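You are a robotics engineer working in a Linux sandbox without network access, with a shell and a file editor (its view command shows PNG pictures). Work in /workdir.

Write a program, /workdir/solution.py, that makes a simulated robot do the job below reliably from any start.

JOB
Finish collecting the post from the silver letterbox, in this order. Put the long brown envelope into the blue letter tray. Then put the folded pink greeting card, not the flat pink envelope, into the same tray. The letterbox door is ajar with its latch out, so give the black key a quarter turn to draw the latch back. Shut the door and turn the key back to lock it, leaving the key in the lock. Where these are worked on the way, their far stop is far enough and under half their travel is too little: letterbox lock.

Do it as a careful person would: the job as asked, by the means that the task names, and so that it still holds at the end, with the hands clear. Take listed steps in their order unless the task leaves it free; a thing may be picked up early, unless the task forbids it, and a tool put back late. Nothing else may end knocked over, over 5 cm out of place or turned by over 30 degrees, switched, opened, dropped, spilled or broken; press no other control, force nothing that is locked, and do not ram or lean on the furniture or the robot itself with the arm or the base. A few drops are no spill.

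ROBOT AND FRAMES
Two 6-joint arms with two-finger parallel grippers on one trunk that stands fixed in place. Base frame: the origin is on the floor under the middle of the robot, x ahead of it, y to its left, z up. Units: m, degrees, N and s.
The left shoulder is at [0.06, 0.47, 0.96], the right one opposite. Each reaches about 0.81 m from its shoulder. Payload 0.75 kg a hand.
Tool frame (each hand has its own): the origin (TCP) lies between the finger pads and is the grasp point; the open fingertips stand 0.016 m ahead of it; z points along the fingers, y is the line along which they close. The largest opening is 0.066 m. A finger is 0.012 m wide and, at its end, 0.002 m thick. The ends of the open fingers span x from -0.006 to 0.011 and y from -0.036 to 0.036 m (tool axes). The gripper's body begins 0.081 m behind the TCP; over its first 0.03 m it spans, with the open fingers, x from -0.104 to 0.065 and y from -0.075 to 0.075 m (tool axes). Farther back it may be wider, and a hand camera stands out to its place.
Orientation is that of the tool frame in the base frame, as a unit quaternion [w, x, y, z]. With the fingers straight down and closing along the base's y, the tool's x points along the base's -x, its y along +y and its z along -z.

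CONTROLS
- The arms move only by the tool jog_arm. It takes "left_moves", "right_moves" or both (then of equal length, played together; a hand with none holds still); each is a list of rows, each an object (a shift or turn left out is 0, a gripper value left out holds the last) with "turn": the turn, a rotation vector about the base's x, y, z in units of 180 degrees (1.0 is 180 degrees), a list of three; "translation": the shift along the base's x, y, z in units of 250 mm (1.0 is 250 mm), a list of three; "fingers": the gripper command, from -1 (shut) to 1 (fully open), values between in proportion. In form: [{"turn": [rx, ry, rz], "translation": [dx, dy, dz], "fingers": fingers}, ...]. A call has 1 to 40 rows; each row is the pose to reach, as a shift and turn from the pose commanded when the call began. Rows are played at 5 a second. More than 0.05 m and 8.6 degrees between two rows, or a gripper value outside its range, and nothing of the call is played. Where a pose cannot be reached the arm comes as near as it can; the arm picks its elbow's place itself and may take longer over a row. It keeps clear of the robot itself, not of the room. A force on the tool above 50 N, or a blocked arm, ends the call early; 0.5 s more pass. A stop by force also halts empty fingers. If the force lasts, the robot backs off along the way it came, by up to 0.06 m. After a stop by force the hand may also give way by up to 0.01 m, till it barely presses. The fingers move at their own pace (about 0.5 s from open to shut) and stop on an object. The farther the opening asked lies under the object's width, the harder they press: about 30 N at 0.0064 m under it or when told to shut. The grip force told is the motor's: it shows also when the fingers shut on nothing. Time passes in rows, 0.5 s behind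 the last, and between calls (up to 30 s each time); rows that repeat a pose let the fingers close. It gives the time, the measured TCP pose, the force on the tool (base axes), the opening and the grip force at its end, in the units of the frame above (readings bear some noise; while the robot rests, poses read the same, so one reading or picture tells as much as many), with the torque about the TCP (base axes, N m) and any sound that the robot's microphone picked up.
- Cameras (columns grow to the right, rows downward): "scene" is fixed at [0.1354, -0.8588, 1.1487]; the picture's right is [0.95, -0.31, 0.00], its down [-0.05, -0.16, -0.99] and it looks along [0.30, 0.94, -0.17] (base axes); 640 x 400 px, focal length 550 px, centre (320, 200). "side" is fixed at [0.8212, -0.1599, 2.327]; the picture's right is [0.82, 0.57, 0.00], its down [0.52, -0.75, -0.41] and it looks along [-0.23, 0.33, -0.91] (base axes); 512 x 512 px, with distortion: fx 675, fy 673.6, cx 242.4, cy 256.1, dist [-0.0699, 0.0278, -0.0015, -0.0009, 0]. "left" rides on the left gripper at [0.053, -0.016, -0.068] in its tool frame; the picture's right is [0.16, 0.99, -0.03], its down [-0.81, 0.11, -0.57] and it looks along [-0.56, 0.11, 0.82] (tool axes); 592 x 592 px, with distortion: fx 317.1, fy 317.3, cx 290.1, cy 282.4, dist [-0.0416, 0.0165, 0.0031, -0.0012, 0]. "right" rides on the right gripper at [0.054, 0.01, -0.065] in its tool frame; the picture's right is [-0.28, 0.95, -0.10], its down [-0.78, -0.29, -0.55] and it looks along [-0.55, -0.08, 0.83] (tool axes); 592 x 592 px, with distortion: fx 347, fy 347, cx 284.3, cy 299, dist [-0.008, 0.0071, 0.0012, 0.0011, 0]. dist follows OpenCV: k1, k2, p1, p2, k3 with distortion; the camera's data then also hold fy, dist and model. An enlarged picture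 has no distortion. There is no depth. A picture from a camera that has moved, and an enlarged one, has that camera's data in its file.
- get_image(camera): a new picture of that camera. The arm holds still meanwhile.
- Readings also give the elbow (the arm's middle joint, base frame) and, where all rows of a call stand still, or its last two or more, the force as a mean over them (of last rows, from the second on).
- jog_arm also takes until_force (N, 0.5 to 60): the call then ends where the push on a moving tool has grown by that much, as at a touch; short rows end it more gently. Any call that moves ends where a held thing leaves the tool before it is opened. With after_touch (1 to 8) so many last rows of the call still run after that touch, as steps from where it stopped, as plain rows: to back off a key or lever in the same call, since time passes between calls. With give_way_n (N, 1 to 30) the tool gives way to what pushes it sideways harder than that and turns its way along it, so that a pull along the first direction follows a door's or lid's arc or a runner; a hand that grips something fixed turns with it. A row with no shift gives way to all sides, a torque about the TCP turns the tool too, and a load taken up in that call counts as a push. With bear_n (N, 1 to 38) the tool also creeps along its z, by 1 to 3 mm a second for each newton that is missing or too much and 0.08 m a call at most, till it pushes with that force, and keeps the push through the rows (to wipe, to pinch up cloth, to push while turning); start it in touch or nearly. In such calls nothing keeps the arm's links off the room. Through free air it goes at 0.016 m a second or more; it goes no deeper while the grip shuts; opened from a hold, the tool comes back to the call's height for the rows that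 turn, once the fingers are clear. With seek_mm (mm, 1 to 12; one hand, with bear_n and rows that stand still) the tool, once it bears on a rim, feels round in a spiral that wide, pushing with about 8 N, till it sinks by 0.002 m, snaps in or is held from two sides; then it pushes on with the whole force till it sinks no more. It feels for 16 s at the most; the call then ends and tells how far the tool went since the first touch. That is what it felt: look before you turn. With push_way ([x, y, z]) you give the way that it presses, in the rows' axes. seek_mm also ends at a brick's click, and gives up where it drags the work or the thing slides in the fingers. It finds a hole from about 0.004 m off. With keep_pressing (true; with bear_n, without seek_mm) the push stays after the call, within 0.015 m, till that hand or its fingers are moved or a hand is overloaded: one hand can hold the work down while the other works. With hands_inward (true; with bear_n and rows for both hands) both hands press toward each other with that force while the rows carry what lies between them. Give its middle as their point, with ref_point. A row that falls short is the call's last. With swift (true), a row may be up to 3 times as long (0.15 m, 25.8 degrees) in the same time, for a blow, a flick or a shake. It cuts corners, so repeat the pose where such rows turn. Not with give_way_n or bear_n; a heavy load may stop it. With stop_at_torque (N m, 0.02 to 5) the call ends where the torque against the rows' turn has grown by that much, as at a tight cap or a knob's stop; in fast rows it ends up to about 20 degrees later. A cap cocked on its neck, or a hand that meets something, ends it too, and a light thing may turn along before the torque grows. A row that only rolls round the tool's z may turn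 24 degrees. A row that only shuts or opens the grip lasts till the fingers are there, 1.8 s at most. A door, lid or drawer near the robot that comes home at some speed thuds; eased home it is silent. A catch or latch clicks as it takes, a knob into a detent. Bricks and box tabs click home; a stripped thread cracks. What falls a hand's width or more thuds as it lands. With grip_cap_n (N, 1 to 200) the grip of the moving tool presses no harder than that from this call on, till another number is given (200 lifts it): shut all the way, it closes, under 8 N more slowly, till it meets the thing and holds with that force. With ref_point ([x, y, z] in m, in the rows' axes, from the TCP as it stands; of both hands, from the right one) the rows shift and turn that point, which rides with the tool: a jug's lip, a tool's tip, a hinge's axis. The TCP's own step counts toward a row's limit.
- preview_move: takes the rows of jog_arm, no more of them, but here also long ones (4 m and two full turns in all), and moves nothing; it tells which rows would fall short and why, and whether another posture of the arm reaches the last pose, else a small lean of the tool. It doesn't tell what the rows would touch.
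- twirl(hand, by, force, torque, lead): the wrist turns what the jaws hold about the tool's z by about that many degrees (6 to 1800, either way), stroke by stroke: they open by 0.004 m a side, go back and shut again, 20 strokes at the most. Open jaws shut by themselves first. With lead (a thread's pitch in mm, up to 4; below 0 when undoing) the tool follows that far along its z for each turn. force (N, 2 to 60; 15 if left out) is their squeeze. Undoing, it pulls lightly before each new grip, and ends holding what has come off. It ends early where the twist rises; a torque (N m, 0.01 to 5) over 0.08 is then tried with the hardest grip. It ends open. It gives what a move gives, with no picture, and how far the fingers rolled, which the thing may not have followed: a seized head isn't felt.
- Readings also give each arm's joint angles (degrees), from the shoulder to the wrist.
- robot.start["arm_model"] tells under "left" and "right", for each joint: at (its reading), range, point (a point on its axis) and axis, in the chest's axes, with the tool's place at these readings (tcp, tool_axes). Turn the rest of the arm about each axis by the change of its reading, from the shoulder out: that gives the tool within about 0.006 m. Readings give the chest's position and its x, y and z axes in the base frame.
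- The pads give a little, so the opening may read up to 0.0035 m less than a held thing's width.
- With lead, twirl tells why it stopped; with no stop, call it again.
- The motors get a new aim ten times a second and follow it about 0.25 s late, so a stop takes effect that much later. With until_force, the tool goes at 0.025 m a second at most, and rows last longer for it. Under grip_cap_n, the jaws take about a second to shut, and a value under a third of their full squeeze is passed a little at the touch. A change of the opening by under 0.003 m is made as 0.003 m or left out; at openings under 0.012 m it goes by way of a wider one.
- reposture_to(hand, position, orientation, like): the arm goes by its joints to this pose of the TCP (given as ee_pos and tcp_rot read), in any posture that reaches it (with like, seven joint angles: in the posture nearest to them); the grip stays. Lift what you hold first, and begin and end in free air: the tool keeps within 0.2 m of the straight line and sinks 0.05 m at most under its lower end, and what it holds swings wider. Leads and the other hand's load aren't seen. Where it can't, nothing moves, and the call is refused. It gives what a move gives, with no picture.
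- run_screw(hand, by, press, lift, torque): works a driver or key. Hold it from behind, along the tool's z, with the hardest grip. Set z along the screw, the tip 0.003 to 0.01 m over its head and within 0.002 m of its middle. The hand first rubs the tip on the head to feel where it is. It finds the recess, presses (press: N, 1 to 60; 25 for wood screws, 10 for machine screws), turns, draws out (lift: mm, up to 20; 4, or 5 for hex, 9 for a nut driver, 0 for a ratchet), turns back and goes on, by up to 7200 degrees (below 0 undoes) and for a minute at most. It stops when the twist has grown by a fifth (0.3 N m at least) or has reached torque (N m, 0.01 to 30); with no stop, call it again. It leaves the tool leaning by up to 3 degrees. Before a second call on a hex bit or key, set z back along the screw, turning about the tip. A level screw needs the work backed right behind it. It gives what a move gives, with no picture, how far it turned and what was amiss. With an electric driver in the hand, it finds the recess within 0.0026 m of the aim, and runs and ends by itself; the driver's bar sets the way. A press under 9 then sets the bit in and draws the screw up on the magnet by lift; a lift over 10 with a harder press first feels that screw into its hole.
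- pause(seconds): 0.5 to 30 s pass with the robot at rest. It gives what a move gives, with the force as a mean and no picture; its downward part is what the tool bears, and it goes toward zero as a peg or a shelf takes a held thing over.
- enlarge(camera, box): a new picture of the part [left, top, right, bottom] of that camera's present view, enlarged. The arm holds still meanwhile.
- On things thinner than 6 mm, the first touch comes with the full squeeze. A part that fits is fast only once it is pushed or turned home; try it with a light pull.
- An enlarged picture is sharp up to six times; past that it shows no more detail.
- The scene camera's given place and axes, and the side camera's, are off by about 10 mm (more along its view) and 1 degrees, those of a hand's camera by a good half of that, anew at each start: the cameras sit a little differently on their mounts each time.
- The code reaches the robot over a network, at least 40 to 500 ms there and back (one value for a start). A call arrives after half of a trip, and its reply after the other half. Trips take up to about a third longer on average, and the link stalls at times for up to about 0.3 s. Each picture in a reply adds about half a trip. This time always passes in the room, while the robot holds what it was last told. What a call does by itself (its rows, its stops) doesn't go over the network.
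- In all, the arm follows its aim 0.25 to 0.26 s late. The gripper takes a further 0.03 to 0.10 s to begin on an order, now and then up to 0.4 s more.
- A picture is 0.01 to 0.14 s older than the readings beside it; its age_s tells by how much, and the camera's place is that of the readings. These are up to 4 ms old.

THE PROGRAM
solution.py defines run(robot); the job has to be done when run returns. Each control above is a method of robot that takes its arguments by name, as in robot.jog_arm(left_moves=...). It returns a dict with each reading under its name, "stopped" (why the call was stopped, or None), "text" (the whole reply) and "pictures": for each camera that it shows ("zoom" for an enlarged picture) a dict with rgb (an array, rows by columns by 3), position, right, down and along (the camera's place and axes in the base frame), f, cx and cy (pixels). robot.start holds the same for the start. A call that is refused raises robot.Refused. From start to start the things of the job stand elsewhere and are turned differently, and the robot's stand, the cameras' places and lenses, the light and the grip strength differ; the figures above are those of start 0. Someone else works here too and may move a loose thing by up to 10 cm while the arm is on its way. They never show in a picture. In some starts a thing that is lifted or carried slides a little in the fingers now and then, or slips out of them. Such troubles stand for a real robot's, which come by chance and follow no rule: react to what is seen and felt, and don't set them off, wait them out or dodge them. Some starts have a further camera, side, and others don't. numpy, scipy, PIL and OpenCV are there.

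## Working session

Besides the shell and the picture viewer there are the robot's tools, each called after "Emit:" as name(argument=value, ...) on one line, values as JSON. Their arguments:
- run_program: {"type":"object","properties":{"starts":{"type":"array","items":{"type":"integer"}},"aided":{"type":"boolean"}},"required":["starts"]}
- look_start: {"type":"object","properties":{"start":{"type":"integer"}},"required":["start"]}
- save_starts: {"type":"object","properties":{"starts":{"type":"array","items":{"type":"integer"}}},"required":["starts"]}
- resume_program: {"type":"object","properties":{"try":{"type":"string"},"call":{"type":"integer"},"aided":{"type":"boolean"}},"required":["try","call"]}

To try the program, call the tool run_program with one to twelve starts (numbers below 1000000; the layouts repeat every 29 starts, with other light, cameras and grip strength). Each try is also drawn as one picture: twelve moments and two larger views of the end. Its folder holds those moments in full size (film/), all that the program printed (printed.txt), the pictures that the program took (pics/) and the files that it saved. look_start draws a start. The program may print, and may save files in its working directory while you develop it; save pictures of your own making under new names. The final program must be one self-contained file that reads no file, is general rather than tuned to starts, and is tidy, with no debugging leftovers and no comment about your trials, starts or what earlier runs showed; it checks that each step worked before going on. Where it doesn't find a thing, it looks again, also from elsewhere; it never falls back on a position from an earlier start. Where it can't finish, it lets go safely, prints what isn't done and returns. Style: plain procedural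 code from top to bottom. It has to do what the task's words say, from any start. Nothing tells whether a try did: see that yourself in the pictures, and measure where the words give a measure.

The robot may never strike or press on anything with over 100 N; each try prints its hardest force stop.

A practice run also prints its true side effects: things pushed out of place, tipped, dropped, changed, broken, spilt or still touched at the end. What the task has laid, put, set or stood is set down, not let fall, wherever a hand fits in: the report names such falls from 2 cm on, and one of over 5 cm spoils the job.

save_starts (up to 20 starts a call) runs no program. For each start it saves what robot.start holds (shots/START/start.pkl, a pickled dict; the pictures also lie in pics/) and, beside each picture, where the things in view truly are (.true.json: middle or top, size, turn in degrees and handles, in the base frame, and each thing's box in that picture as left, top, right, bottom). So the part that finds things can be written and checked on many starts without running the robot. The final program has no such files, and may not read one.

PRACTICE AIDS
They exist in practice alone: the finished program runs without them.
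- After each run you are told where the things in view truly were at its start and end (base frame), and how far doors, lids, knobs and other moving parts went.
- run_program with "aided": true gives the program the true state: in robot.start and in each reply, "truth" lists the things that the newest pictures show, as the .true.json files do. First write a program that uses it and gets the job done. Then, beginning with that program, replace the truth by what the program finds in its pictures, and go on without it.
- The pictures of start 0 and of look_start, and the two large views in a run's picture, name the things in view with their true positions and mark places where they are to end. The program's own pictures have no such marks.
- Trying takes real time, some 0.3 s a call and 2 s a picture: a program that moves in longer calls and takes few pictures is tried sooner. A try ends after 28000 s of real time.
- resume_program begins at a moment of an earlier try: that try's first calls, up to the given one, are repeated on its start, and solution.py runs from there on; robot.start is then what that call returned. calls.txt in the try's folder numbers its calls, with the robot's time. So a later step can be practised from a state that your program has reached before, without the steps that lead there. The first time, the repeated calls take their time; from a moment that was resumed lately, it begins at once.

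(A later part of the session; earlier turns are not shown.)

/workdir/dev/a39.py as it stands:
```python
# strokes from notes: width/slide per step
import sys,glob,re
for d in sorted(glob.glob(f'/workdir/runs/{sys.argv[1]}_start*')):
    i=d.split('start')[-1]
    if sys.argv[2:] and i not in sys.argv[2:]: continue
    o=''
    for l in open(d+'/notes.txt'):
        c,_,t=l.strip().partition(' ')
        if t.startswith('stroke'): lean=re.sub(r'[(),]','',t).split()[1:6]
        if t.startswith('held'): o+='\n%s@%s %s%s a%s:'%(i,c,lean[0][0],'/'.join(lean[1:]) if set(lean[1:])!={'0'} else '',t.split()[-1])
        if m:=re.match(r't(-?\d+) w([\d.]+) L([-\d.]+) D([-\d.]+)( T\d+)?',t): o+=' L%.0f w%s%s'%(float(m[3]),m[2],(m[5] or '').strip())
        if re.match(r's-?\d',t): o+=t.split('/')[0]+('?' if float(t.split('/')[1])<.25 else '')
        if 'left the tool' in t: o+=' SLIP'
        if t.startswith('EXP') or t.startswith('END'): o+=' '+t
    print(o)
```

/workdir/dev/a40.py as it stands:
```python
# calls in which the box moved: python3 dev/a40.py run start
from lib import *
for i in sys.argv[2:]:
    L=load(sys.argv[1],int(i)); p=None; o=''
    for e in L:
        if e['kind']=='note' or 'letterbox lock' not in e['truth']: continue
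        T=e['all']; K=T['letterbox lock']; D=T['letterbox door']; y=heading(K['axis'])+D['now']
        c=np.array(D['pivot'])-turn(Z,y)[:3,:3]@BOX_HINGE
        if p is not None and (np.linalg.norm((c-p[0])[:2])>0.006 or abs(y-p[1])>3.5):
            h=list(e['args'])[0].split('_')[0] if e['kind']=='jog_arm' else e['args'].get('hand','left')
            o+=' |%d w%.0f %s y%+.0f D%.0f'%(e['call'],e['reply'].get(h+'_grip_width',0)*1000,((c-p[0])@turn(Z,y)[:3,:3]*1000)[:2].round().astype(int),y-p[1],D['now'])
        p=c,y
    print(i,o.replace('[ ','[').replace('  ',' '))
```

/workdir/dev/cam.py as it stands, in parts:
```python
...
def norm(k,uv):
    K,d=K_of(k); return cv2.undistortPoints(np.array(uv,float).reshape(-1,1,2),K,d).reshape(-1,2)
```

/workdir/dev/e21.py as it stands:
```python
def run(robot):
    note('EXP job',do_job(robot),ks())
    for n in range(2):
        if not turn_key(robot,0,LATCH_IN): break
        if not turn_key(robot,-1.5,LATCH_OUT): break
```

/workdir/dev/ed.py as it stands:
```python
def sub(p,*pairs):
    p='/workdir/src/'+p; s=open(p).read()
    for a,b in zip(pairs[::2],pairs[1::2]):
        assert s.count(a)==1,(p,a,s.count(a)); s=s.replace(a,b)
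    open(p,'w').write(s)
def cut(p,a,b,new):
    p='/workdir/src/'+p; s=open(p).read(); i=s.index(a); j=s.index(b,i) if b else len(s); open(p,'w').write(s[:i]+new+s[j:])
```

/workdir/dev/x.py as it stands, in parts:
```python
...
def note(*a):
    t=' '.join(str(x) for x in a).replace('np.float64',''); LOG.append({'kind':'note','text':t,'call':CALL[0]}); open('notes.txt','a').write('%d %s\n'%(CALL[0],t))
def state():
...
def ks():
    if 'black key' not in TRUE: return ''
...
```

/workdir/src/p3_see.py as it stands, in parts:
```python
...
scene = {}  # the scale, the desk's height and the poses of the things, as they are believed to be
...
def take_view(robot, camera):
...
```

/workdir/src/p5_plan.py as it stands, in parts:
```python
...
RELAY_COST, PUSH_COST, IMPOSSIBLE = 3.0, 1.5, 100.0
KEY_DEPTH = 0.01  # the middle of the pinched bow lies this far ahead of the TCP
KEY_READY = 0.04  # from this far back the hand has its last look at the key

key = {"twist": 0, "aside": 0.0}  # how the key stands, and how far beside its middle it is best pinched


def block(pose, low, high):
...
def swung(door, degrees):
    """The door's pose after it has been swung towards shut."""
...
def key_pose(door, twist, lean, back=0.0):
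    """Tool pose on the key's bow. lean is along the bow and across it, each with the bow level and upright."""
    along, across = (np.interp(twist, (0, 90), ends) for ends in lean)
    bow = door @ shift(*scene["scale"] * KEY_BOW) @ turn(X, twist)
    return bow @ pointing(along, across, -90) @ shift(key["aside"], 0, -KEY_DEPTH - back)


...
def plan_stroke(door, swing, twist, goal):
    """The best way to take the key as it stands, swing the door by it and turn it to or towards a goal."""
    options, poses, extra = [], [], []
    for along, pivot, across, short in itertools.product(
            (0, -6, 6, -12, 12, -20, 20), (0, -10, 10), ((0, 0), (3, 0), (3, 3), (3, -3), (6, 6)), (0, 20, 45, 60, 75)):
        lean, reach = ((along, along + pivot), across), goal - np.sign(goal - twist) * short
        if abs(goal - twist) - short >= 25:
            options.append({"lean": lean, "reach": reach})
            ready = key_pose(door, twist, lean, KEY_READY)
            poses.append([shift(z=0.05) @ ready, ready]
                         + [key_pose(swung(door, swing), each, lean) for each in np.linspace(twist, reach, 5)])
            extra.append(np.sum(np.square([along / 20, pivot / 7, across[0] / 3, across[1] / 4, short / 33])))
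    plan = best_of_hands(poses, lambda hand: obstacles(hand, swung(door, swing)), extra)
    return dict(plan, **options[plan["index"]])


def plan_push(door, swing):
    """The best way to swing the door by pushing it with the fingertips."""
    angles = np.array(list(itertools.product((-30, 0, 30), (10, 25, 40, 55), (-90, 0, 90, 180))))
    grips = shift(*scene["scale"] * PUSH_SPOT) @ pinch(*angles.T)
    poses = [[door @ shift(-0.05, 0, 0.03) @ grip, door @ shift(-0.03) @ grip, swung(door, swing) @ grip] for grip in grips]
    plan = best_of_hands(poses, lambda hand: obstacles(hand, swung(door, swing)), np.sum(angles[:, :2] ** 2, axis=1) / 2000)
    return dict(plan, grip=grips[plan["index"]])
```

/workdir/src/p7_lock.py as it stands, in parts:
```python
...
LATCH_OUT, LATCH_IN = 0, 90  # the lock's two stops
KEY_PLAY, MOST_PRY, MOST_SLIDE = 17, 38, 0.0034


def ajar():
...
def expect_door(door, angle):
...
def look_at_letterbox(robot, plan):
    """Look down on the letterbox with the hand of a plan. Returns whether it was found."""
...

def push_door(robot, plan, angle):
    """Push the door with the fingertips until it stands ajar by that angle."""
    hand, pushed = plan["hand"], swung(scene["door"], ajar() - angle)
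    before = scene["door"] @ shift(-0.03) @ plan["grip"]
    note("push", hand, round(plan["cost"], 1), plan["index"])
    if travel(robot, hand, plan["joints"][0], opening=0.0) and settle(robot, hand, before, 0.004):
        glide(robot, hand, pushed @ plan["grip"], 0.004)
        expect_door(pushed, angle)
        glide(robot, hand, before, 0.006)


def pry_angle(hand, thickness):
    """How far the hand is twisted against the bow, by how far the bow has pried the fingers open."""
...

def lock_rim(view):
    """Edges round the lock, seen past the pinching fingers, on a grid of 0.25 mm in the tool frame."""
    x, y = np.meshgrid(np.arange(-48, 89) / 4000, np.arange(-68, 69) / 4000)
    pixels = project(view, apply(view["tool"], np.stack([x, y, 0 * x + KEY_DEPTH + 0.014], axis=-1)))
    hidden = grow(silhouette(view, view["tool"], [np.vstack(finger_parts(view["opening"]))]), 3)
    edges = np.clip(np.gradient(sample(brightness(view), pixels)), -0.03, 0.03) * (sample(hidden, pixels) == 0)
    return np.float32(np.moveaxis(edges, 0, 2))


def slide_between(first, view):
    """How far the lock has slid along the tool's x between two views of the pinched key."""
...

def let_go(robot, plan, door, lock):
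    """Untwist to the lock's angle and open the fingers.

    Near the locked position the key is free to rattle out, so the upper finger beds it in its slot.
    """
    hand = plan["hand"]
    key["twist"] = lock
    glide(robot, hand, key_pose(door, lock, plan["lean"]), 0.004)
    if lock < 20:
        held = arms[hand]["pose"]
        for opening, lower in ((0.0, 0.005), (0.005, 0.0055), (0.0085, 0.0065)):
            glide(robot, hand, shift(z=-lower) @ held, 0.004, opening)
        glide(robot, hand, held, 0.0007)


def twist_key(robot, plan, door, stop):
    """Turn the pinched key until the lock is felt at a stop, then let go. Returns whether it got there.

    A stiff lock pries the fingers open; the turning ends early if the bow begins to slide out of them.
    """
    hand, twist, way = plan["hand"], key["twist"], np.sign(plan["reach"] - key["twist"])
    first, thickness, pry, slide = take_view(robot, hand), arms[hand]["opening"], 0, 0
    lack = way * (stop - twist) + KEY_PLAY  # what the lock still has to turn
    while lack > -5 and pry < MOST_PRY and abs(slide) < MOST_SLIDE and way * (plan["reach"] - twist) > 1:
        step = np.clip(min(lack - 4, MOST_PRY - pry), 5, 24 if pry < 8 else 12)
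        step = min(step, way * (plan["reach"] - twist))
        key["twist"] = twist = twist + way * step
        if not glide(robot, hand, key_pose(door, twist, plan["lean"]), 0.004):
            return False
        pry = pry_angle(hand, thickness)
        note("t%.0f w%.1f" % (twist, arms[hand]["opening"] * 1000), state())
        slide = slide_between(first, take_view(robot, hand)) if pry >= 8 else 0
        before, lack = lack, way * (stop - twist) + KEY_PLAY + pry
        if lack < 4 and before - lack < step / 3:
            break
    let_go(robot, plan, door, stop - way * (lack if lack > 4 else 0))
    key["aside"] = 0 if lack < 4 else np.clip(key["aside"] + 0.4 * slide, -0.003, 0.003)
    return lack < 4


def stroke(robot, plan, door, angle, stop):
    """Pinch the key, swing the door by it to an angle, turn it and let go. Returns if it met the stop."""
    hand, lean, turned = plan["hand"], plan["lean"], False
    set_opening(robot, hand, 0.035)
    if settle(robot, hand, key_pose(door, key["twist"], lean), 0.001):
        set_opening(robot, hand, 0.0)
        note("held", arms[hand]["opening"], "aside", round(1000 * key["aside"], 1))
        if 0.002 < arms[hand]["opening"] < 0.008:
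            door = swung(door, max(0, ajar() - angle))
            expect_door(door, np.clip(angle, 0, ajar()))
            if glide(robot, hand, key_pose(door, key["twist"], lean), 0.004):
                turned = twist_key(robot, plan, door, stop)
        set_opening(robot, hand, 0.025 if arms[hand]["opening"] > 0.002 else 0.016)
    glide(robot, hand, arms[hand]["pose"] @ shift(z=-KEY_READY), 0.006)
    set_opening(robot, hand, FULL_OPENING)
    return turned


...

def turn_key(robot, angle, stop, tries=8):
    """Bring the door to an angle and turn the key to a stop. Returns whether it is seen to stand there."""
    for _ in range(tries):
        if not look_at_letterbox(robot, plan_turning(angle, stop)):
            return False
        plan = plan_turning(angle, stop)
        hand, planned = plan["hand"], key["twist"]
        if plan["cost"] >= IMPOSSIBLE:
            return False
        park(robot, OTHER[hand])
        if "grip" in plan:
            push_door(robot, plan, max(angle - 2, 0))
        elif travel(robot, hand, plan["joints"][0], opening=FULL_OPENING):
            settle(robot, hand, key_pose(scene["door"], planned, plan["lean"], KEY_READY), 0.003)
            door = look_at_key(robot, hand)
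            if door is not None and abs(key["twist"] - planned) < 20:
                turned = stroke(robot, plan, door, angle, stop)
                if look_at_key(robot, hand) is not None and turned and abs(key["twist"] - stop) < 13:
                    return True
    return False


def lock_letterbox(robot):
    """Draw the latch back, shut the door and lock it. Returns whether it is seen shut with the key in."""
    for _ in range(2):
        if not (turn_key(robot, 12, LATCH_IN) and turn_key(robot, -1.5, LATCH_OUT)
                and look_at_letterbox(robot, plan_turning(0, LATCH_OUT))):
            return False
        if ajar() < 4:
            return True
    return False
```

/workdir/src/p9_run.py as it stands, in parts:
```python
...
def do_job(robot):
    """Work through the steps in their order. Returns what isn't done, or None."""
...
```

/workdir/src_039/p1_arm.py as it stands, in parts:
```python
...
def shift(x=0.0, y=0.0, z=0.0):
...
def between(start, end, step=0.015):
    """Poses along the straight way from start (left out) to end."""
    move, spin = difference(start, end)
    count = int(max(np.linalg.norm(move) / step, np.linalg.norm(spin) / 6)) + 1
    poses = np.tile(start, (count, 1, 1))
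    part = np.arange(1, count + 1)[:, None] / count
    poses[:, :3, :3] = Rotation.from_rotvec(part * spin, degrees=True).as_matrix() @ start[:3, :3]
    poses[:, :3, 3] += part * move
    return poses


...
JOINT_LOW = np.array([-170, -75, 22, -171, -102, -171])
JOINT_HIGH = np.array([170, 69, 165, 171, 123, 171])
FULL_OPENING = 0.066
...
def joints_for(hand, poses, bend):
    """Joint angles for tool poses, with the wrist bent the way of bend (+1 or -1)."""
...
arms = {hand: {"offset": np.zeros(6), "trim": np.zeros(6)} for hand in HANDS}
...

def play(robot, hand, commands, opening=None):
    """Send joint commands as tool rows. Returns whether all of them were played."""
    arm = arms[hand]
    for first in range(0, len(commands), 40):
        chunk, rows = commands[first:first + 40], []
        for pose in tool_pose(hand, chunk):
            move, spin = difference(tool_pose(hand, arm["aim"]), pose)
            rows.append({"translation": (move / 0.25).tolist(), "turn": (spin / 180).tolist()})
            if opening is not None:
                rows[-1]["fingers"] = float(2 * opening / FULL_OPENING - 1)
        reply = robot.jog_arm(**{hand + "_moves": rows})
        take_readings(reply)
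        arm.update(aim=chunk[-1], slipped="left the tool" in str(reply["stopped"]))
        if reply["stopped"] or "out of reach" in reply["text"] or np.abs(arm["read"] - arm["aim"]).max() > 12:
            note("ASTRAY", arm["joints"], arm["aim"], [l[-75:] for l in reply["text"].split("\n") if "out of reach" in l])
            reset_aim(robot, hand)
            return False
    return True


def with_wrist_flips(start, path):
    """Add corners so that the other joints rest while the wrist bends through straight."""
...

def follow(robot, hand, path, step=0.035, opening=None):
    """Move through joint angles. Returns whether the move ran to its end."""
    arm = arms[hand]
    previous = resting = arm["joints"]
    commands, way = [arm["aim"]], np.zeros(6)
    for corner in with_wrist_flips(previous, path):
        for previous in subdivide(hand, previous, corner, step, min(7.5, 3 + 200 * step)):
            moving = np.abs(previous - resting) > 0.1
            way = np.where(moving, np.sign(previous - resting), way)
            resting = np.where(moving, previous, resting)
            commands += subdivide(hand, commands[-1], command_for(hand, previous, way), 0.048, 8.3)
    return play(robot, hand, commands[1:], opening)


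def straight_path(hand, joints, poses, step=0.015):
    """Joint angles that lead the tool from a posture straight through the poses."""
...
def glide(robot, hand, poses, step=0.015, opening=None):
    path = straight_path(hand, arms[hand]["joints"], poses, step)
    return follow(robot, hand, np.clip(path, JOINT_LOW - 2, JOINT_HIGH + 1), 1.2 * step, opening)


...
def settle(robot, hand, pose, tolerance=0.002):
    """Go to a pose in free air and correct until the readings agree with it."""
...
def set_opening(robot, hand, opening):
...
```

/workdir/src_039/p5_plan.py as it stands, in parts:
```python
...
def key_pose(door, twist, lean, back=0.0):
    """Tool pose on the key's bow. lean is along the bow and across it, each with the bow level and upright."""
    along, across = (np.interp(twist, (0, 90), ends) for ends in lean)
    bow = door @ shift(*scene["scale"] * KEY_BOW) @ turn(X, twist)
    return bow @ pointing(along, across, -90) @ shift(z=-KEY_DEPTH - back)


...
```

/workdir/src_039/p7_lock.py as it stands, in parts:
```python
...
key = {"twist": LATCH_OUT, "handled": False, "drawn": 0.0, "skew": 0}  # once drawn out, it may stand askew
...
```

```bash
cd /workdir && cp src/p7_lock.py tmp/p7_slide.py && python3 - <<'E'
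import sys; sys.path.insert(0,'dev')
from ed import *
cut('p7_lock.py','def twist_key(','def stroke(','''def twist_to(robot, plan, door, twist):
    """Twist the pinched key briskly, as the letterbox creeps for as long as a stiff lock rocks it."""
    hand, by = plan["hand"], twist - key["twist"]
    key["twist"] = twist
    if np.any(plan["lean"]):
        return glide(robot, hand, [key_pose(door, each, plan["lean"]) for each in np.linspace(twist - by, twist, int(abs(by) / 7) + 2)[1:]], 0.04)
    rolls = np.linspace(0, by, int(abs(by) / 20) + 2)[1:]
    return play(robot, hand, list(arms[hand]["aim"] + np.outer(rolls, np.eye(6)[5])))


def twist_key(robot, plan, door, stop):
    """Turn the pinched key until the lock is felt at a stop, then let go. Returns whether it got there."""
    hand, way = plan["hand"], np.sign(plan["reach"] - key["twist"])
    set_opening(robot, hand, 0.0)
    first, thickness, pry, step = take_view(robot, hand), arms[hand]["opening"], 0, KEY_PLAY + MOST_PRY
    lack = way * (stop - key["twist"]) + KEY_PLAY  # what the lock still has to turn
    while lack > -5 and pry < MOST_PRY and way * (plan["reach"] - key["twist"]) > 1:
        step = min(step, max(lack + 7, 7), way * (plan["reach"] - key["twist"]))
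        if not twist_to(robot, plan, door, key["twist"] + way * step):
            return False
        pry = pry_angle(hand, thickness)
        note("t%.0f w%.1f" % (key["twist"], arms[hand]["opening"] * 1000), state())
        before, lack, step = lack, way * (stop - key["twist"]) + KEY_PLAY + pry, 90
        if lack < 4:
            break
    twist_to(robot, plan, door, stop - way * (lack if lack > 4 else 0))
    slide_between(first, take_view(robot, hand))
    let_go(robot, hand)
    return lack < 4


''')
cut('p7_lock.py','def let_go(','        held = arms','''def let_go(robot, hand):
    """Open the fingers round the key.

    Near the locked position the key is free to rattle out, so the upper finger beds it in its slot.
    """
    if key["twist"] < 20:
''')
sub('p1_arm.py','np.linalg.norm(spin) / 6)) + 1','np.linalg.norm(spin) / 7.4)) + 1')
E
sed -i "s/o+=' L%.0f w%s%s'%(float(m\[3\]),m\[2\]/o+=' L%.0f D%.0f w%s%s'%(float(m[3]),float(m[4]),m[2]/" dev/a39.py; sh dev/b.sh dev/e21.py; cat dev/a24.py
```

```text
from lib import *
from multiprocessing import Pool
def one(i):
    scene.clear(); s=set_true(i); scene.pop('card'); scene.pop('envelope'); d=scene['door']; o=[]
    for a,sw,t,g in ((0,13,0,145),(15,0,0,145),(13,13.5,90,-55),(25,1.5,90,-55),(25,1.5,20,-55)):
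        p=plan_stroke(swung(d,a),sw,t,g); o.append('%5.1f %s %4d %-8s|'%(min(p['cost'],999),p['hand'][0],p['reach'],' '.join(map(str,np.ravel(p['lean'])))))
    return '%2d '%i+' '.join(o)
if __name__=='__main__':
    print('\n'.join(Pool(2).map(one,list(map(int,sys.argv[1:])) or range(29))))
```

Emit:
run_program(starts=[17,294,119,295], aided=true)

```text
start 17: the program ran to its end; ended at 515 s after 253 calls; force stops 0; side effects: none; picture: runs/045_start17/film.png
truly, at the start (base frame, m): brown envelope middle [0.65, 0.167, 1.058], turned -85.0 degrees; in tray middle [0.621, 0.439, 0.784], turned -103.0 degrees; greeting card middle [0.349, -0.098, 0.828], turned -117.0 degrees; letterbox lock middle [0.541, 0.066, 0.9], turned to 0.0 degrees (shut 0.0, open 90.0); letterbox door middle [0.558, 0.135, 0.895], turned to 25.0 degrees (shut 0.0, open 112.0); black key middle [0.528, 0.079, 0.9], turned -20.0 degrees
truly, at the end (base frame, m): brown envelope middle [0.678, 0.449, 0.755], turned -13.0 degrees; in tray middle [0.621, 0.439, 0.784], turned -103.0 degrees; greeting card middle [0.643, 0.41, 0.785], turned 56.0 degrees; letterbox lock middle [0.704, 0.014, 0.9], turned to 0.0 degrees (shut 0.0, open 90.0); letterbox door middle [0.657, 0.066, 0.895], turned to 0.2 degrees (shut 0.0, open 112.0); black key middle [0.685, 0.011, 0.9], turned 35.0 degrees; letterbox middle [0.695, 0.094, 0.904], turned -54.0 degrees; kitchen roll middle [0.715, -0.14, 0.869], turned 179.0 degrees; rubber stamp middle [0.852, -0.144, 0.791], turned -91.0 degrees; ink pad middle [0.61, -0.352, 0.758], turned -82.0 degrees
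truly, parts that move: letterbox lock turns from 0 (shut) to 90 (open) degrees: 0 at the start, 0 to 90 on the way, 0 at the end; letterbox door turns from 0 (shut) to 112 (open) degrees: 25 at the start, -0 to 25 on the way, 0.2 at the end

start 294: the program ran to its end; ended at 442 s after 231 calls; force stops 0; side effects: none; picture: runs/045_start294/film.png
truly, at the start (base frame, m): brown envelope middle [0.651, 0.073, 0.984], turned -88.0 degrees; in tray middle [0.555, 0.415, 0.731], turned 137.0 degrees; greeting card middle [0.47, -0.213, 0.772], turned 74.0 degrees; letterbox lock middle [0.544, -0.013, 0.838], turned to 0.0 degrees (shut 0.0, open 90.0); letterbox door middle [0.563, 0.05, 0.833], turned to 25.0 degrees (shut 0.0, open 112.0); black key middle [0.533, 0.001, 0.838], turned -23.0 degrees
truly, at the end (base frame, m): brown envelope middle [0.583, 0.44, 0.704], turned 47.0 degrees; in tray middle [0.555, 0.415, 0.731], turned 137.0 degrees; greeting card middle [0.608, 0.418, 0.731], turned -130.0 degrees; letterbox lock middle [0.642, -0.02, 0.838], turned to 0.0 degrees (shut 0.0, open 90.0); letterbox door middle [0.613, 0.038, 0.833], turned to 0.2 degrees (shut 0.0, open 112.0); black key middle [0.625, -0.018, 0.838], turned 19.0 degrees; letterbox middle [0.653, 0.054, 0.842], turned -69.0 degrees; kitchen roll middle [0.777, 0.062, 0.804], turned 159.0 degrees; rubber stamp middle [0.827, -0.113, 0.737], turned -132.0 degrees; pen pot middle [0.694, 0.234, 0.745], turned -59.0 degrees; ink pad middle [0.647, -0.314, 0.707], turned -71.0 degrees
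truly, parts that move: letterbox lock turns from 0 (shut) to 90 (open) degrees: 0 at the start, 0 to 90 on the way, 0 at the end; letterbox door turns from 0 (shut) to 112 (open) degrees: 25 at the start, -0 to 25 on the way, 0.2 at the end

start 119: the program ran to its end; ended at 472 s after 206 calls; force stops 0; side effects: none; picture: runs/045_start119/film.png
truly, at the start (base frame, m): brown envelope middle [0.361, 0.642, 1.054], turned -41.0 degrees; in tray middle [0.08, 0.86, 0.785], turned 129.0 degrees; greeting card middle [0.459, 0.184, 0.828], turned -38.0 degrees; letterbox lock middle [0.353, 0.496, 0.899], turned to 0.0 degrees (shut 0.0, open 90.0); letterbox door middle [0.318, 0.556, 0.894], turned to 25.0 degrees (shut 0.0, open 112.0); black key middle [0.335, 0.496, 0.899], turned 24.0 degrees; letterbox middle [0.378, 0.614, 0.902], turned -41.0 degrees
truly, at the end (base frame, m): brown envelope middle [0.101, 0.869, 0.756], turned 22.0 degrees; in tray middle [0.08, 0.86, 0.785], turned 129.0 degrees; greeting card middle [0.115, 0.906, 0.785], turned -44.0 degrees; letterbox lock middle [0.42, 0.541, 0.899], turned to 0.0 degrees (shut 0.0, open 90.0); letterbox door middle [0.356, 0.569, 0.894], turned to 0.0 degrees (shut 0.0, open 112.0); black key middle [0.405, 0.531, 0.899], turned 62.0 degrees; letterbox middle [0.379, 0.609, 0.902], turned -29.0 degrees; rubber stamp middle [0.686, 0.608, 0.792], turned 9.0 degrees; ink pad middle [0.665, 0.294, 0.759], turned -49.0 degrees
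truly, parts that move: letterbox lock turns from 0 (shut) to 90 (open) degrees: 0 at the start, 0 to 90 on the way, 0 at the end; letterbox door turns from 0 (shut) to 112 (open) degrees: 25 at the start, -0 to 25 on the way, 0 at the end; top drawer slides from 0 (shut) to 393 (open) mm: 0 at the start, 0 to 0 on the way, 0 at the end; letter scale tare button slides from 0 (shut) to 2 (open) mm: -0 at the start, -0 to -0 on the way, -0 at the end

start 295: the program ran to its end; ended at 532 s after 280 calls; force stops 0; side effects: none; picture: runs/045_start295/film.png
truly, at the start (base frame, m): brown envelope middle [0.66, 0.052, 0.965], turned -87.0 degrees; in tray middle [0.394, 0.347, 0.715], turned -154.0 degrees; greeting card middle [0.488, -0.205, 0.755], turned 130.0 degrees; letterbox lock middle [0.556, -0.035, 0.821], turned to 0.0 degrees (shut 0.0, open 90.0); letterbox door middle [0.574, 0.027, 0.816], turned to 25.0 degrees (shut 0.0, open 112.0); black key middle [0.545, -0.022, 0.821], turned -22.0 degrees
truly, at the end (base frame, m): brown envelope middle [0.39, 0.351, 0.688], turned -82.0 degrees; in tray middle [0.394, 0.347, 0.715], turned -154.0 degrees; greeting card middle [0.405, 0.281, 0.716], turned 7.0 degrees; letterbox lock middle [0.644, -0.044, 0.821], turned to 0.3 degrees (shut 0.0, open 90.0); letterbox door middle [0.611, 0.011, 0.816], turned to 0.2 degrees (shut 0.0, open 112.0); black key middle [0.627, -0.044, 0.821], turned 25.0 degrees; letterbox middle [0.65, 0.03, 0.824], turned -65.0 degrees; desk calendar middle [0.821, 0.041, 0.75], turned 68.0 degrees; rubber stamp middle [0.818, -0.169, 0.721], turned -101.0 degrees; ink pad middle [0.686, -0.366, 0.691], turned -109.0 degrees; kitchen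 roll middle [0.748, 0.273, 0.788], turned 149.0 degrees
truly, parts that move: letterbox lock turns from 0 (shut) to 90 (open) degrees: 0 at the start, 0 to 90 on the way, 0.3 at the end; letterbox door turns from 0 (shut) to 112 (open) degrees: 25 at the start, -0 to 25 on the way, 0.2 at the end; cabinet door turns from 0 (shut) to 115 (open) degrees: 0 at the start, 0 to 0 on the way, 0 at the end
```

```bash
cd /workdir; python3 dev/a39.py 045 | cut -c1-250; python3 dev/a40.py 045 295 119 17 294
```

```text
119@78 l a0.0: L16 D8 w6.9T1 L90 D9 w8.0s-0.5?
119@99 l a0.0: L69 D0 w7.3 L-0 D0 w8.0T2s2.5 EXP job None -2,0 t2
119@127 l a0.0: L22 D0 w7.0 L90 D-0 w8.0s-0.5
119@148 l a0.0: L66 D0 w7.1 L-0 D0 w7.8T1s2.5
119@172 l a0.0: L21 D0 w7.0 L90 D0 w8.0s0.0
119@191 l a0.0: L69 D0 w7.1 L-0 D0 w7.8T1s2.8

17@55 l a0.0: L7 D11 w10.5 L90 D8 w12.2s2.2?
17@75 l a0.0: L78 D1 w10.2 SLIP
17@96 r a0.0: L38 D0 w10.5 L-0 D0 w12.2s1.2 EXP job None -3,0 t2
17@128 r a0.0: L14 D-0 w10.2 L90 D0 w12.6s0.0
17@150 r a0.0: L82 D1 w10.2 SLIP
17@170 r a0.0: L38 D0 w10.2 L-0 D0 w11.9s2.5
17@196 r a0.0: L16 D-0 w9.9 L90 D0 w12.6s2.0
17@218 r a0.0: L81 D0 w9.9 SLIP
17@238 r a0.0: L38 D0 w10.5 L-0 D0 w12.2s1.8?

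294@55 l a0.0: L11 D11 w9.6T1 L90 D11 w11.4s1.5
294@77 r6/-4/3/3 a0.0: L83 D-0 w9.9 L20 D-0 w12.2s0.8?
294@101 r6/6/0/0 a0.0: L21 D-0 w9.6 L-0 D0 w10.9T1s1.5 EXP job None -2,0 t2
294@130 r a0.0: L11 D-0 w9.9 L90 D-0 w12.0s1.5
294@151 r a0.0: L85 D-0 w9.9 SLIP
294@171 r a0.0: L37 D0 w9.9 L-0 D0 w11.2T1s3.0
294@195 r a0.0: L11 D0 w9.9 L90 D0 w12.0s1.2
294@216 r a0.0: L81 D0 w9.6 L-0 D0 w11.2T1s4.2

295@77 l-12/-12/0/0 a0.0: L18 D7 w7.5 L66 D7 w6.8s-3.5?
295@100 r-12/-12/3/3 a0.0: L81 D6 w6.9 L90 D4 w8.1s1.2
295@120 r a0.0: L76 D0 w7.0 L-0 D0 w7.7T1s2.5 EXP job None -2,0 t2
295@148 r a0.0: L23 D0 w6.6 L90 D-0 w7.9s0.0
295@171 r a0.0: L77 D0 w7.0 L-0 D0 w7.7T1s3.0
295@197 r a0.0: L23 D0 w6.9 L90 D0 w7.9s-1.8
295@219 r a0.0: L73 D0 w7.0 SLIP
295@240 r6/6/0/0 a0.0: L25 D0 w6.9 L18 D-0 w8.8 SLIPs-2.2?
295@265 r6/6/0/0 a0.0: L12 D0 w7.0 L-0 D-0 w7.7s-0.8
295  |81 w8 [-9 1] y-0 D7 |82 w7 [4 -3] y-5 D7 |224 w0 [-20 -32] y+13 D-0 |246 w0 [6 15] y+0 D-0
119 
17  |80 w0 [ 3 -19] y+6 D0 |155 w0 [ 2 -23] y+4 D0 |223 w0 [10 -18] y+8 D0
294  |82 w12 [2 8] y+2 D-0 |156 w0 [-3 -14] y+2 D0
```

```bash
cd /workdir && sed -i 's/for a,sw,t,g in .*/for a,sw,t,g in ((0,13,0,145),(0,9,0,145),(0,5,0,145),(15,0,0,145),(9,19,90,-55)):/' dev/a24.py && OMP_NUM_THREADS=1 python3 dev/a24.py | sed 's/0 0 0 0 /-/g; s/ 145//g; s/ -55//g; s/  */ /g'
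```

```text
 0 0.0 l -| 0.0 l -| 0.0 l -| 0.1 l -| 0.8 l -|
 1 0.1 r -| 0.1 r -| 0.1 r -| 0.0 r -| 0.1 r -|
 2 103.2 l 12 12 0 0| 106.4 l 85 6 6 3 -3| 105.6 l 125 0 10 0 0| 3.9 l 12 2 0 0| 2.6 l -35 -20 -20 0 0|
 3 108.7 l 100 12 12 3 -3| 112.8 l 70 12 12 3 3| 105.9 l 125 12 2 0 0| 2.3 l -| 7.2 l -6 -6 3 3|
 4 0.5 l -| 0.2 l -| 0.0 l -| 0.7 l -| 4.7 r 0 -10 3 3|
 5 3.8 l 100 -20 -20 0 0| 1.7 l 125 -12 -12 0 0| 0.6 l -| 5.0 l 85 -20 -20 0 0| 4.1 r 0 -10 3 0|
 6 1.1 r 6 6 0 0 | 1.1 r 6 6 0 0 | 1.1 r 6 6 0 0 | 0.4 r -| 0.8 r -|
 7 1.3 l 125 -6 -6 0 0| 0.7 l -| 0.4 l -| 2.8 l 125 -6 -6 3 -3| 9.4 l 5 -20 -30 3 -3|
 8 3.2 l 100 -12 -12 0 0| 1.5 l 125 -6 -6 0 0| 0.7 l -| 1.0 r -| 1.4 r -35 -6 -6 0 0|
 9 3.2 l 100 -12 -12 0 0| 1.4 l 125 -6 -6 0 0| 0.7 l -| 4.7 r 6 -4 3 3| 3.1 r 0 -10 0 0|
10 6.8 l 20 10 0 0| 6.8 l 20 10 0 0| 6.9 l 20 10 0 0| 0.4 l 6 6 0 0 | 2.4 l -35 -12 -12 0 0|
11 18.3 l 20 10 6 6| 20.1 l 100 20 10 6 6| 19.7 l 85 20 20 6 6| 0.9 l 6 6 0 0 | 2.1 l -12 -12 0 0|
12 3.1 l 100 -12 -12 0 0| 1.3 l 125 -6 -6 0 0| 0.7 l -| 3.7 l 100 -20 -20 0 0| 4.8 r 0 -10 3 3|
13 0.7 l -| 0.3 l -| 0.1 l -| 0.8 r -| 1.2 r -35 -6 -6 0 0|
14 0.3 l -| 0.1 l -| 0.0 l -| 0.4 l -| 3.7 l -10 -20 -20 0 0|
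15 7.2 r 100 12 2 3 3| 5.3 l 100 -20 -20 3 -3| 3.7 l 100 -20 -20 0 0| 0.8 r -| 1.2 r -35 -6 -6 0 0|
16 18.7 l 20 10 6 6| 18.7 l 20 10 6 6| 18.8 l 20 10 6 6| 0.7 l 6 6 0 0 | 2.3 l -35 -20 -20 0 0|
17 0.0 l -| 0.0 l -| 0.0 l -| 0.0 l -| 0.0 l -|
18 0.0 l -| 0.0 l -| 0.0 l -| 0.0 l -| 1.3 l -35 -6 -6 0 0|
19 1.0 l -| 0.5 l -| 0.2 l -| 2.8 l 100 -12 -12 0 0| 3.1 r 0 -10 0 0|
20 6.6 l 20 10 3 0| 6.6 l 20 10 3 0| 6.9 l 20 10 0 0| 0.4 l 6 6 0 0 | 1.3 l -35 -12 -12 0 0|
21 3.4 r 12 2 0 0| 4.1 r 6 -4 3 0| 4.7 r 6 -4 3 3| 0.6 r -| 1.1 r -35 -6 -6 0 0|
22 0.0 r -| 0.0 r -| 0.0 r -| 0.0 r -| 0.0 r -|
23 0.0 l -| 0.0 l -| 0.0 l -| 0.0 l -| 0.0 l -|
24 0.7 r 6 6 0 0 | 0.8 r -| 0.8 r -| 0.2 r -| 0.6 r -35 -|
25 0.3 r -| 0.3 r -| 0.3 r -| 0.1 r -| 0.4 r -35 -|
26 0.2 r -| 0.2 r -| 0.2 r -| 0.0 r -| 0.4 r -35 -|
27 103.1 l 12 12 0 0| 107.0 l 85 12 12 0 0| 106.4 l 85 -| 1.2 l 6 6 0 0 | 2.5 l -35 -20 -20 0 0|
28 1.8 r 125 12 12 0 0| 2.5 r 125 12 12 0 0| 3.1 r 125 6 6 3 0 | 1.0 r 125 -| 0.5 r -6 -6 0 0|
```

```bash
cd /workdir && python3 - <<'E'
import sys; sys.path.insert(0,'dev')
from ed import *
s=open('src/p7_lock.py').read()
open('dev/slide.py','w').write(s[s.index('def lock_rim'):s.index('def let_go')])
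cut('p7_lock.py','def lock_rim','def let_go','')
cut('p7_lock.py','def twist_to(','def turn_key(','''def twist_to(robot, plan, twist, swing=0.0):
    """Twist the pinched key, swinging the door meanwhile. Returns whether the move ran to its end.

    The move is brisk, because the letterbox creeps about for as long as a stiff lock rocks it.
    """
    hand, count = plan["hand"], int(abs(twist - key["twist"]) / 7) + 2
    poses = [key_pose(swung(scene["door"], part * swing), key["twist"] + part * (twist - key["twist"]), plan["lean"])
             for part in np.linspace(0, 1, count)]
    poses = shift(*arms[hand]["pose"][:3, 3] - poses[0][:3, 3]) @ np.array(poses)
    path = np.unwrap(joints_for(hand, poses, np.sign(arms[hand]["joints"][4])), period=360, axis=0)
    key["twist"] = twist
    return follow(robot, hand, arms[hand]["joints"] + path[1:] - path[0], swift=True)


def twist_key(robot, plan, stop):
    """Turn the pinched key until the lock is felt at a stop, and untwist. Returns whether it got there."""
    hand, way = plan["hand"], np.sign(stop - 45)
    thickness = arms[hand]["opening"]
    lack = way * (stop - key["twist"]) + KEY_PLAY + key.get("pry", 0)  # what the lock still has to turn
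    step = 150 if key.get("pry", 0) > STIFF_PRY else 52
    while True:
        step = min(step, lack + 6, way * (plan["reach"] - key["twist"]))
        pressing = min(step / 60, 1.5) if stop == LATCH_OUT and lack > 35 else 0  # till the latch is behind the frame
        if not twist_to(robot, plan, key["twist"] + way * step, pressing):
            return False
        pry = pry_angle(hand, thickness)
        note("t%.0f w%.1f" % (key["twist"], arms[hand]["opening"] * 1000), state())
        lack = way * (stop - key["twist"]) + KEY_PLAY + pry
        if lack < 4 or pry > key.setdefault("pry", pry) + 9 or way * (plan["reach"] - key["twist"]) < 1:
            break
        step = 150 if key["pry"] > STIFF_PRY else 20
    if twist_to(robot, plan, stop - way * (lack if lack > 4 else 0)):
        let_go(robot, hand)
    return lack < 4


def stroke(robot, plan, door, stop):
    """Pinch the key, swing the door by it as planned, turn it and let go. Returns if it met the stop."""
    hand, lean, turned = plan["hand"], plan["lean"], False
    set_opening(robot, hand, 0.035)
    if settle(robot, hand, key_pose(door, key["twist"], lean), 0.001):
        set_opening(robot, hand, 0.0)
        note("held", arms[hand]["opening"], round(plan["swing"]))
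        if 0.002 < arms[hand]["opening"] < 0.008:
            door = swung(door, plan["swing"])
            expect_door(door, max(0, ajar() - plan["swing"]))
            if glide(robot, hand, key_pose(door, key["twist"], lean), 0.004):
                turned = twist_key(robot, plan, stop)
        set_opening(robot, hand, 0.025 if arms[hand]["opening"] > 0.002 else 0.016)
    glide(robot, hand, arms[hand]["pose"] @ shift(z=-KEY_READY), 0.006)
    set_opening(robot, hand, FULL_OPENING)
    return turned


def plan_turning(stop):
    """The next move towards having the lock at a stop and the door as that needs: a stroke or a push."""
    door, angles = scene["door"], WORKING_ANGLES[stop]
    goal = stop + np.sign(stop - 45) * (KEY_PLAY + key.get("pry", 28) + 10)
    plans = [plan_stroke(door, max(0, ajar() - angle), key["twist"], goal) for angle in angles]
    plan = min(plans, key=lambda plan: plan["cost"] - 0.6 * (plan is plans[0]))
    note("stroke", plan["hand"], plan["lean"], round(plan["reach"]), round(plan["cost"], 1), "ajar", round(ajar(), 1))
    swing = ajar() - max(0, min(angles) - 2)
    if swing > 7 and plan["cost"] > PUSH_COST + plan_stroke(swung(door, swing), 0, key["twist"], goal)["cost"]:
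        return plan_push(door, swing)
    return plan


''')
sub('p7_lock.py','KEY_PLAY, MOST_PRY, MOST_SLIDE = 17, 38, 0.0034\n','''WORKING_ANGLES = {LATCH_IN: (16, 12, 20), LATCH_OUT: (-1.2,)}  # the door's, for turning to each stop
KEY_PLAY, STIFF_PRY = 17, 8

key = {"twist": LATCH_OUT}  # how the key stands and, once felt, how far turning it pries the fingers open
''',
'''def push_door(robot, plan, angle):
    """Push the door with the fingertips until it stands ajar by that angle."""
    hand, pushed = plan["hand"], swung(scene["door"], ajar() - angle)''','''def push_door(robot, plan):
    """Swing the door by pushing it with the fingertips."""
    hand, pushed = plan["hand"], swung(scene["door"], plan["swing"])''','expect_door(pushed, angle)','expect_door(pushed, ajar() - plan["swing"])',
'''def turn_key(robot, angle, stop, tries=8):
    """Bring the door to an angle and turn the key to a stop. Returns whether it is seen to stand there."""
    for _ in range(tries):
        if not look_at_letterbox(robot, plan_turning(angle, stop)):
            return False
        plan = plan_turning(angle, stop)''','''def turn_key(robot, stop):
    """Turn the key to a stop, with the door swung as that needs. Returns whether it is seen to stand there."""
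    for _ in range(8):
        if not look_at_letterbox(robot, plan_turning(stop)):
            return False
        plan = plan_turning(stop)''','push_door(robot, plan, max(angle - 2, 0))','push_door(robot, plan)','stroke(robot, plan, door, angle, stop)','stroke(robot, plan, door, stop)',
'turn_key(robot, 12, LATCH_IN) and turn_key(robot, -1.5, LATCH_OUT)','turn_key(robot, LATCH_IN) and turn_key(robot, LATCH_OUT)','plan_turning(0, LATCH_OUT)','plan_turning(LATCH_OUT)')
sub('p5_plan.py','''
key = {"twist": 0, "aside": 0.0}  # how the key stands, and how far beside its middle it is best pinched
''','','shift(key["aside"], 0, -KEY_DEPTH - back)','shift(z=-KEY_DEPTH - back)','dict(plan, **options','dict(plan, swing=swing, **options','dict(plan, grip=','dict(plan, swing=swing, grip=')
sub('p1_arm.py','np.linalg.norm(spin) / 7.4)) + 1','np.linalg.norm(spin) / 6)) + 1',
'def play(robot, hand, commands, opening=None):','def play(robot, hand, commands, opening=None, swift=False):','robot.jog_arm(**{hand + "_moves": rows})','robot.jog_arm(**{hand + "_moves": rows}, swift=swift)',
'def follow(robot, hand, path, step=0.035, opening=None):','def follow(robot, hand, path, step=0.035, opening=None, swift=False):',
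'return play(robot, hand, commands[1:], opening)','return play(robot, hand, commands[:0:-3 if swift else -1][::-1], opening, swift)',
'with_wrist_flips(previous, path):','with_wrist_flips(previous, np.clip(path, JOINT_LOW - 2, JOINT_HIGH + 1)):',
'''    path = straight_path(hand, arms[hand]["joints"], poses, step)
    return follow(robot, hand, np.clip(path, JOINT_LOW - 2, JOINT_HIGH + 1), 1.2 * step, opening)''','''    return follow(robot, hand, straight_path(hand, arms[hand]["joints"], poses, step), 1.2 * step, opening)''')
E
cat > dev/e21.py <<'E'
def run(robot):
    note('EXP job',do_job(robot),ks())
    for n in range(2):
        if not turn_key(robot,LATCH_IN): break
        if not turn_key(robot,LATCH_OUT): break
E
sh dev/b.sh dev/e21.py
```

```text
(no output)
```

Emit:
run_program(starts=[17,294,295,296,297], aided=true)

```text
start 17: the program ran to its end; ended at 475 s after 218 calls; force stops 0; side effects: none; picture: runs/046_start17/film.png
truly, at the start (base frame, m): brown envelope middle [0.65, 0.167, 1.058], turned -85.0 degrees; in tray middle [0.621, 0.439, 0.784], turned -103.0 degrees; greeting card middle [0.349, -0.098, 0.828], turned -117.0 degrees; letterbox lock middle [0.541, 0.066, 0.9], turned to 0.0 degrees (shut 0.0, open 90.0); letterbox door middle [0.558, 0.135, 0.895], turned to 25.0 degrees (shut 0.0, open 112.0); black key middle [0.528, 0.079, 0.9], turned -20.0 degrees
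truly, at the end (base frame, m): brown envelope middle [0.634, 0.47, 0.755], turned -13.0 degrees; in tray middle [0.622, 0.441, 0.784], turned -102.0 degrees; greeting card middle [0.607, 0.411, 0.785], turned 27.0 degrees; letterbox lock middle [0.654, 0.101, 0.9], turned to 0.0 degrees (shut 0.0, open 90.0); letterbox door middle [0.654, 0.172, 0.895], turned to 0.0 degrees (shut 0.0, open 112.0); black key middle [0.639, 0.111, 0.9], turned -6.0 degrees; letterbox middle [0.701, 0.167, 0.904], turned -96.0 degrees; kitchen roll middle [0.715, -0.14, 0.869], turned 179.0 degrees; rubber stamp middle [0.852, -0.144, 0.791], turned -91.0 degrees
truly, parts that move: letterbox lock turns from 0 (shut) to 90 (open) degrees: 0 at the start, 0 to 90 on the way, 0 at the end; letterbox door turns from 0 (shut) to 112 (open) degrees: 25 at the start, -0 to 25 on the way, 0 at the end

start 294: the program ran to its end; ended at 479 s after 199 calls; force stops 0; side effects: none; picture: runs/046_start294/film.png
truly, at the start (base frame, m): brown envelope middle [0.651, 0.073, 0.984], turned -88.0 degrees; in tray middle [0.555, 0.415, 0.731], turned 137.0 degrees; greeting card middle [0.47, -0.213, 0.772], turned 74.0 degrees; letterbox lock middle [0.544, -0.013, 0.838], turned to 0.0 degrees (shut 0.0, open 90.0); letterbox door middle [0.563, 0.05, 0.833], turned to 25.0 degrees (shut 0.0, open 112.0); black key middle [0.533, 0.001, 0.838], turned -23.0 degrees
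truly, at the end (base frame, m): brown envelope middle [0.577, 0.432, 0.704], turned 46.0 degrees; in tray middle [0.555, 0.415, 0.731], turned 137.0 degrees; greeting card middle [0.605, 0.425, 0.731], turned -131.0 degrees; letterbox lock middle [0.656, 0.009, 0.836], turned to 19.5 degrees (shut 0.0, open 90.0); letterbox door middle [0.636, 0.071, 0.833], turned to 0.1 degrees (shut 0.0, open 112.0); black key middle [0.639, 0.013, 0.838], turned 13.0 degrees; letterbox middle [0.678, 0.079, 0.842], turned -78.0 degrees; kitchen roll middle [0.787, 0.064, 0.804], turned 158.0 degrees; pen pot middle [0.694, 0.234, 0.745], turned -59.0 degrees
truly, parts that move: letterbox lock turns from 0 (shut) to 90 (open) degrees: 0 at the start, 0 to 90 on the way, 19.5 at the end; letterbox door turns from 0 (shut) to 112 (open) degrees: 25 at the start, 0 to 25 on the way, 0.1 at the end

start 295: the program ran to its end; ended at 476 s after 247 calls; force stops 0; side effects: none; picture: runs/046_start295/film.png
truly, at the start (base frame, m): brown envelope middle [0.66, 0.052, 0.965], turned -87.0 degrees; in tray middle [0.394, 0.347, 0.715], turned -154.0 degrees; greeting card middle [0.488, -0.205, 0.755], turned 130.0 degrees; letterbox lock middle [0.556, -0.035, 0.821], turned to 0.0 degrees (shut 0.0, open 90.0); letterbox door middle [0.574, 0.027, 0.816], turned to 25.0 degrees (shut 0.0, open 112.0); black key middle [0.545, -0.022, 0.821], turned -22.0 degrees
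truly, at the end (base frame, m): brown envelope middle [0.396, 0.335, 0.688], turned -91.0 degrees; in tray middle [0.394, 0.347, 0.715], turned -154.0 degrees; greeting card middle [0.402, 0.28, 0.716], turned 6.0 degrees; letterbox lock middle [0.645, -0.017, 0.821], turned to 0.7 degrees (shut 0.0, open 90.0); letterbox door middle [0.617, 0.041, 0.816], turned to 0.0 degrees (shut 0.0, open 112.0); black key middle [0.628, -0.015, 0.821], turned 19.0 degrees; letterbox middle [0.657, 0.055, 0.824], turned -71.0 degrees; desk calendar middle [0.821, 0.041, 0.75], turned 68.0 degrees; rubber stamp middle [0.818, -0.169, 0.721], turned -101.0 degrees; kitchen roll middle [0.748, 0.273, 0.788], turned 149.0 degrees; ink pad middle [0.686, -0.366, 0.691], turned -109.0 degrees
truly, parts that move: letterbox lock turns from 0 (shut) to 90 (open) degrees: 0 at the start, 0 to 90 on the way, 0.7 at the end; letterbox door turns from 0 (shut) to 112 (open) degrees: 25 at the start, -0 to 25 on the way, 0 at the end; cabinet door turns from 0 (shut) to 115 (open) degrees: 0 at the start, 0 to 0 on the way, 0 at the end

start 296: the program ran to its end; ended at 362 s after 183 calls; force stops 0; side effects: none; picture: runs/046_start296/film.png
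truly, at the start (base frame, m): brown envelope middle [0.506, -0.494, 0.988], turned -141.0 degrees; in tray middle [0.652, -0.117, 0.734], turned 48.0 degrees; greeting card middle [0.263, -0.233, 0.775], turned -167.0 degrees; letterbox lock middle [0.372, -0.462, 0.842], turned to 0.0 degrees (shut 0.0, open 90.0); letterbox door middle [0.433, -0.439, 0.837], turned to 25.0 degrees (shut 0.0, open 112.0); black key middle [0.376, -0.445, 0.842], turned -76.0 degrees; letterbox middle [0.477, -0.505, 0.845], turned -141.0 degrees
truly, at the end (base frame, m): brown envelope middle [0.66, -0.153, 0.707], turned -35.0 degrees; in tray middle [0.648, -0.117, 0.734], turned 49.0 degrees; greeting card middle [0.668, -0.091, 0.735], turned 116.0 degrees; letterbox lock middle [0.435, -0.539, 0.841], turned to 10.8 degrees (shut 0.0, open 90.0); letterbox door middle [0.459, -0.478, 0.837], turned to -0.0 degrees (shut 0.0, open 112.0); black key middle [0.424, -0.525, 0.842], turned -26.0 degrees; letterbox middle [0.498, -0.499, 0.845], turned -118.0 degrees; rubber stamp middle [0.505, -0.705, 0.74], turned -142.0 degrees; desk calendar middle [0.701, -0.558, 0.765], turned 23.0 degrees; ink pad middle [0.161, -0.735, 0.71], turned -170.0 degrees
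truly, parts that move: letterbox lock turns from 0 (shut) to 90 (open) degrees: 0 at the start, 0 to 85.2 on the way, 10.8 at the end; letterbox door turns from 0 (shut) to 112 (open) degrees: 25 at the start, -0 to 25 on the way, -0 at the end

start 297: the program ran to its end; ended at 612 s after 304 calls; force stops 0; side effects: none; picture: runs/046_start297/film.png
truly, at the start (base frame, m): brown envelope middle [0.617, 0.094, 0.929], turned -85.0 degrees; in tray middle [0.424, 0.383, 0.69], turned -68.0 degrees; greeting card middle [0.399, -0.038, 0.728], turned -110.0 degrees; letterbox lock middle [0.521, 0.008, 0.792], turned to 0.0 degrees (shut 0.0, open 90.0); letterbox door middle [0.536, 0.068, 0.787], turned to 25.0 degrees (shut 0.0, open 112.0); black key middle [0.51, 0.019, 0.791], turned -20.0 degrees; letterbox middle [0.611, 0.068, 0.795], turned -85.0 degrees
truly, at the end (base frame, m): brown envelope middle [0.43, 0.387, 0.664], turned 24.0 degrees; in tray middle [0.424, 0.383, 0.69], turned -68.0 degrees; greeting card middle [0.495, 0.398, 0.691], turned 97.0 degrees; letterbox lock middle [0.64, 0.006, 0.792], turned to 0.2 degrees (shut 0.0, open 90.0); letterbox door middle [0.603, 0.056, 0.787], turned to 0.2 degrees (shut 0.0, open 112.0); black key middle [0.624, 0.005, 0.791], turned 31.0 degrees; letterbox middle [0.639, 0.077, 0.795], turned -60.0 degrees; desk calendar middle [0.787, -0.032, 0.719], turned 171.0 degrees; kitchen roll middle [0.725, 0.227, 0.766], turned -5.0 degrees
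truly, parts that move: letterbox lock turns from 0 (shut) to 90 (open) degrees: 0 at the start, 0 to 90 on the way, 0.2 at the end; letterbox door turns from 0 (shut) to 112 (open) degrees: 25 at the start, -0 to 25 on the way, 0.2 at the end
```

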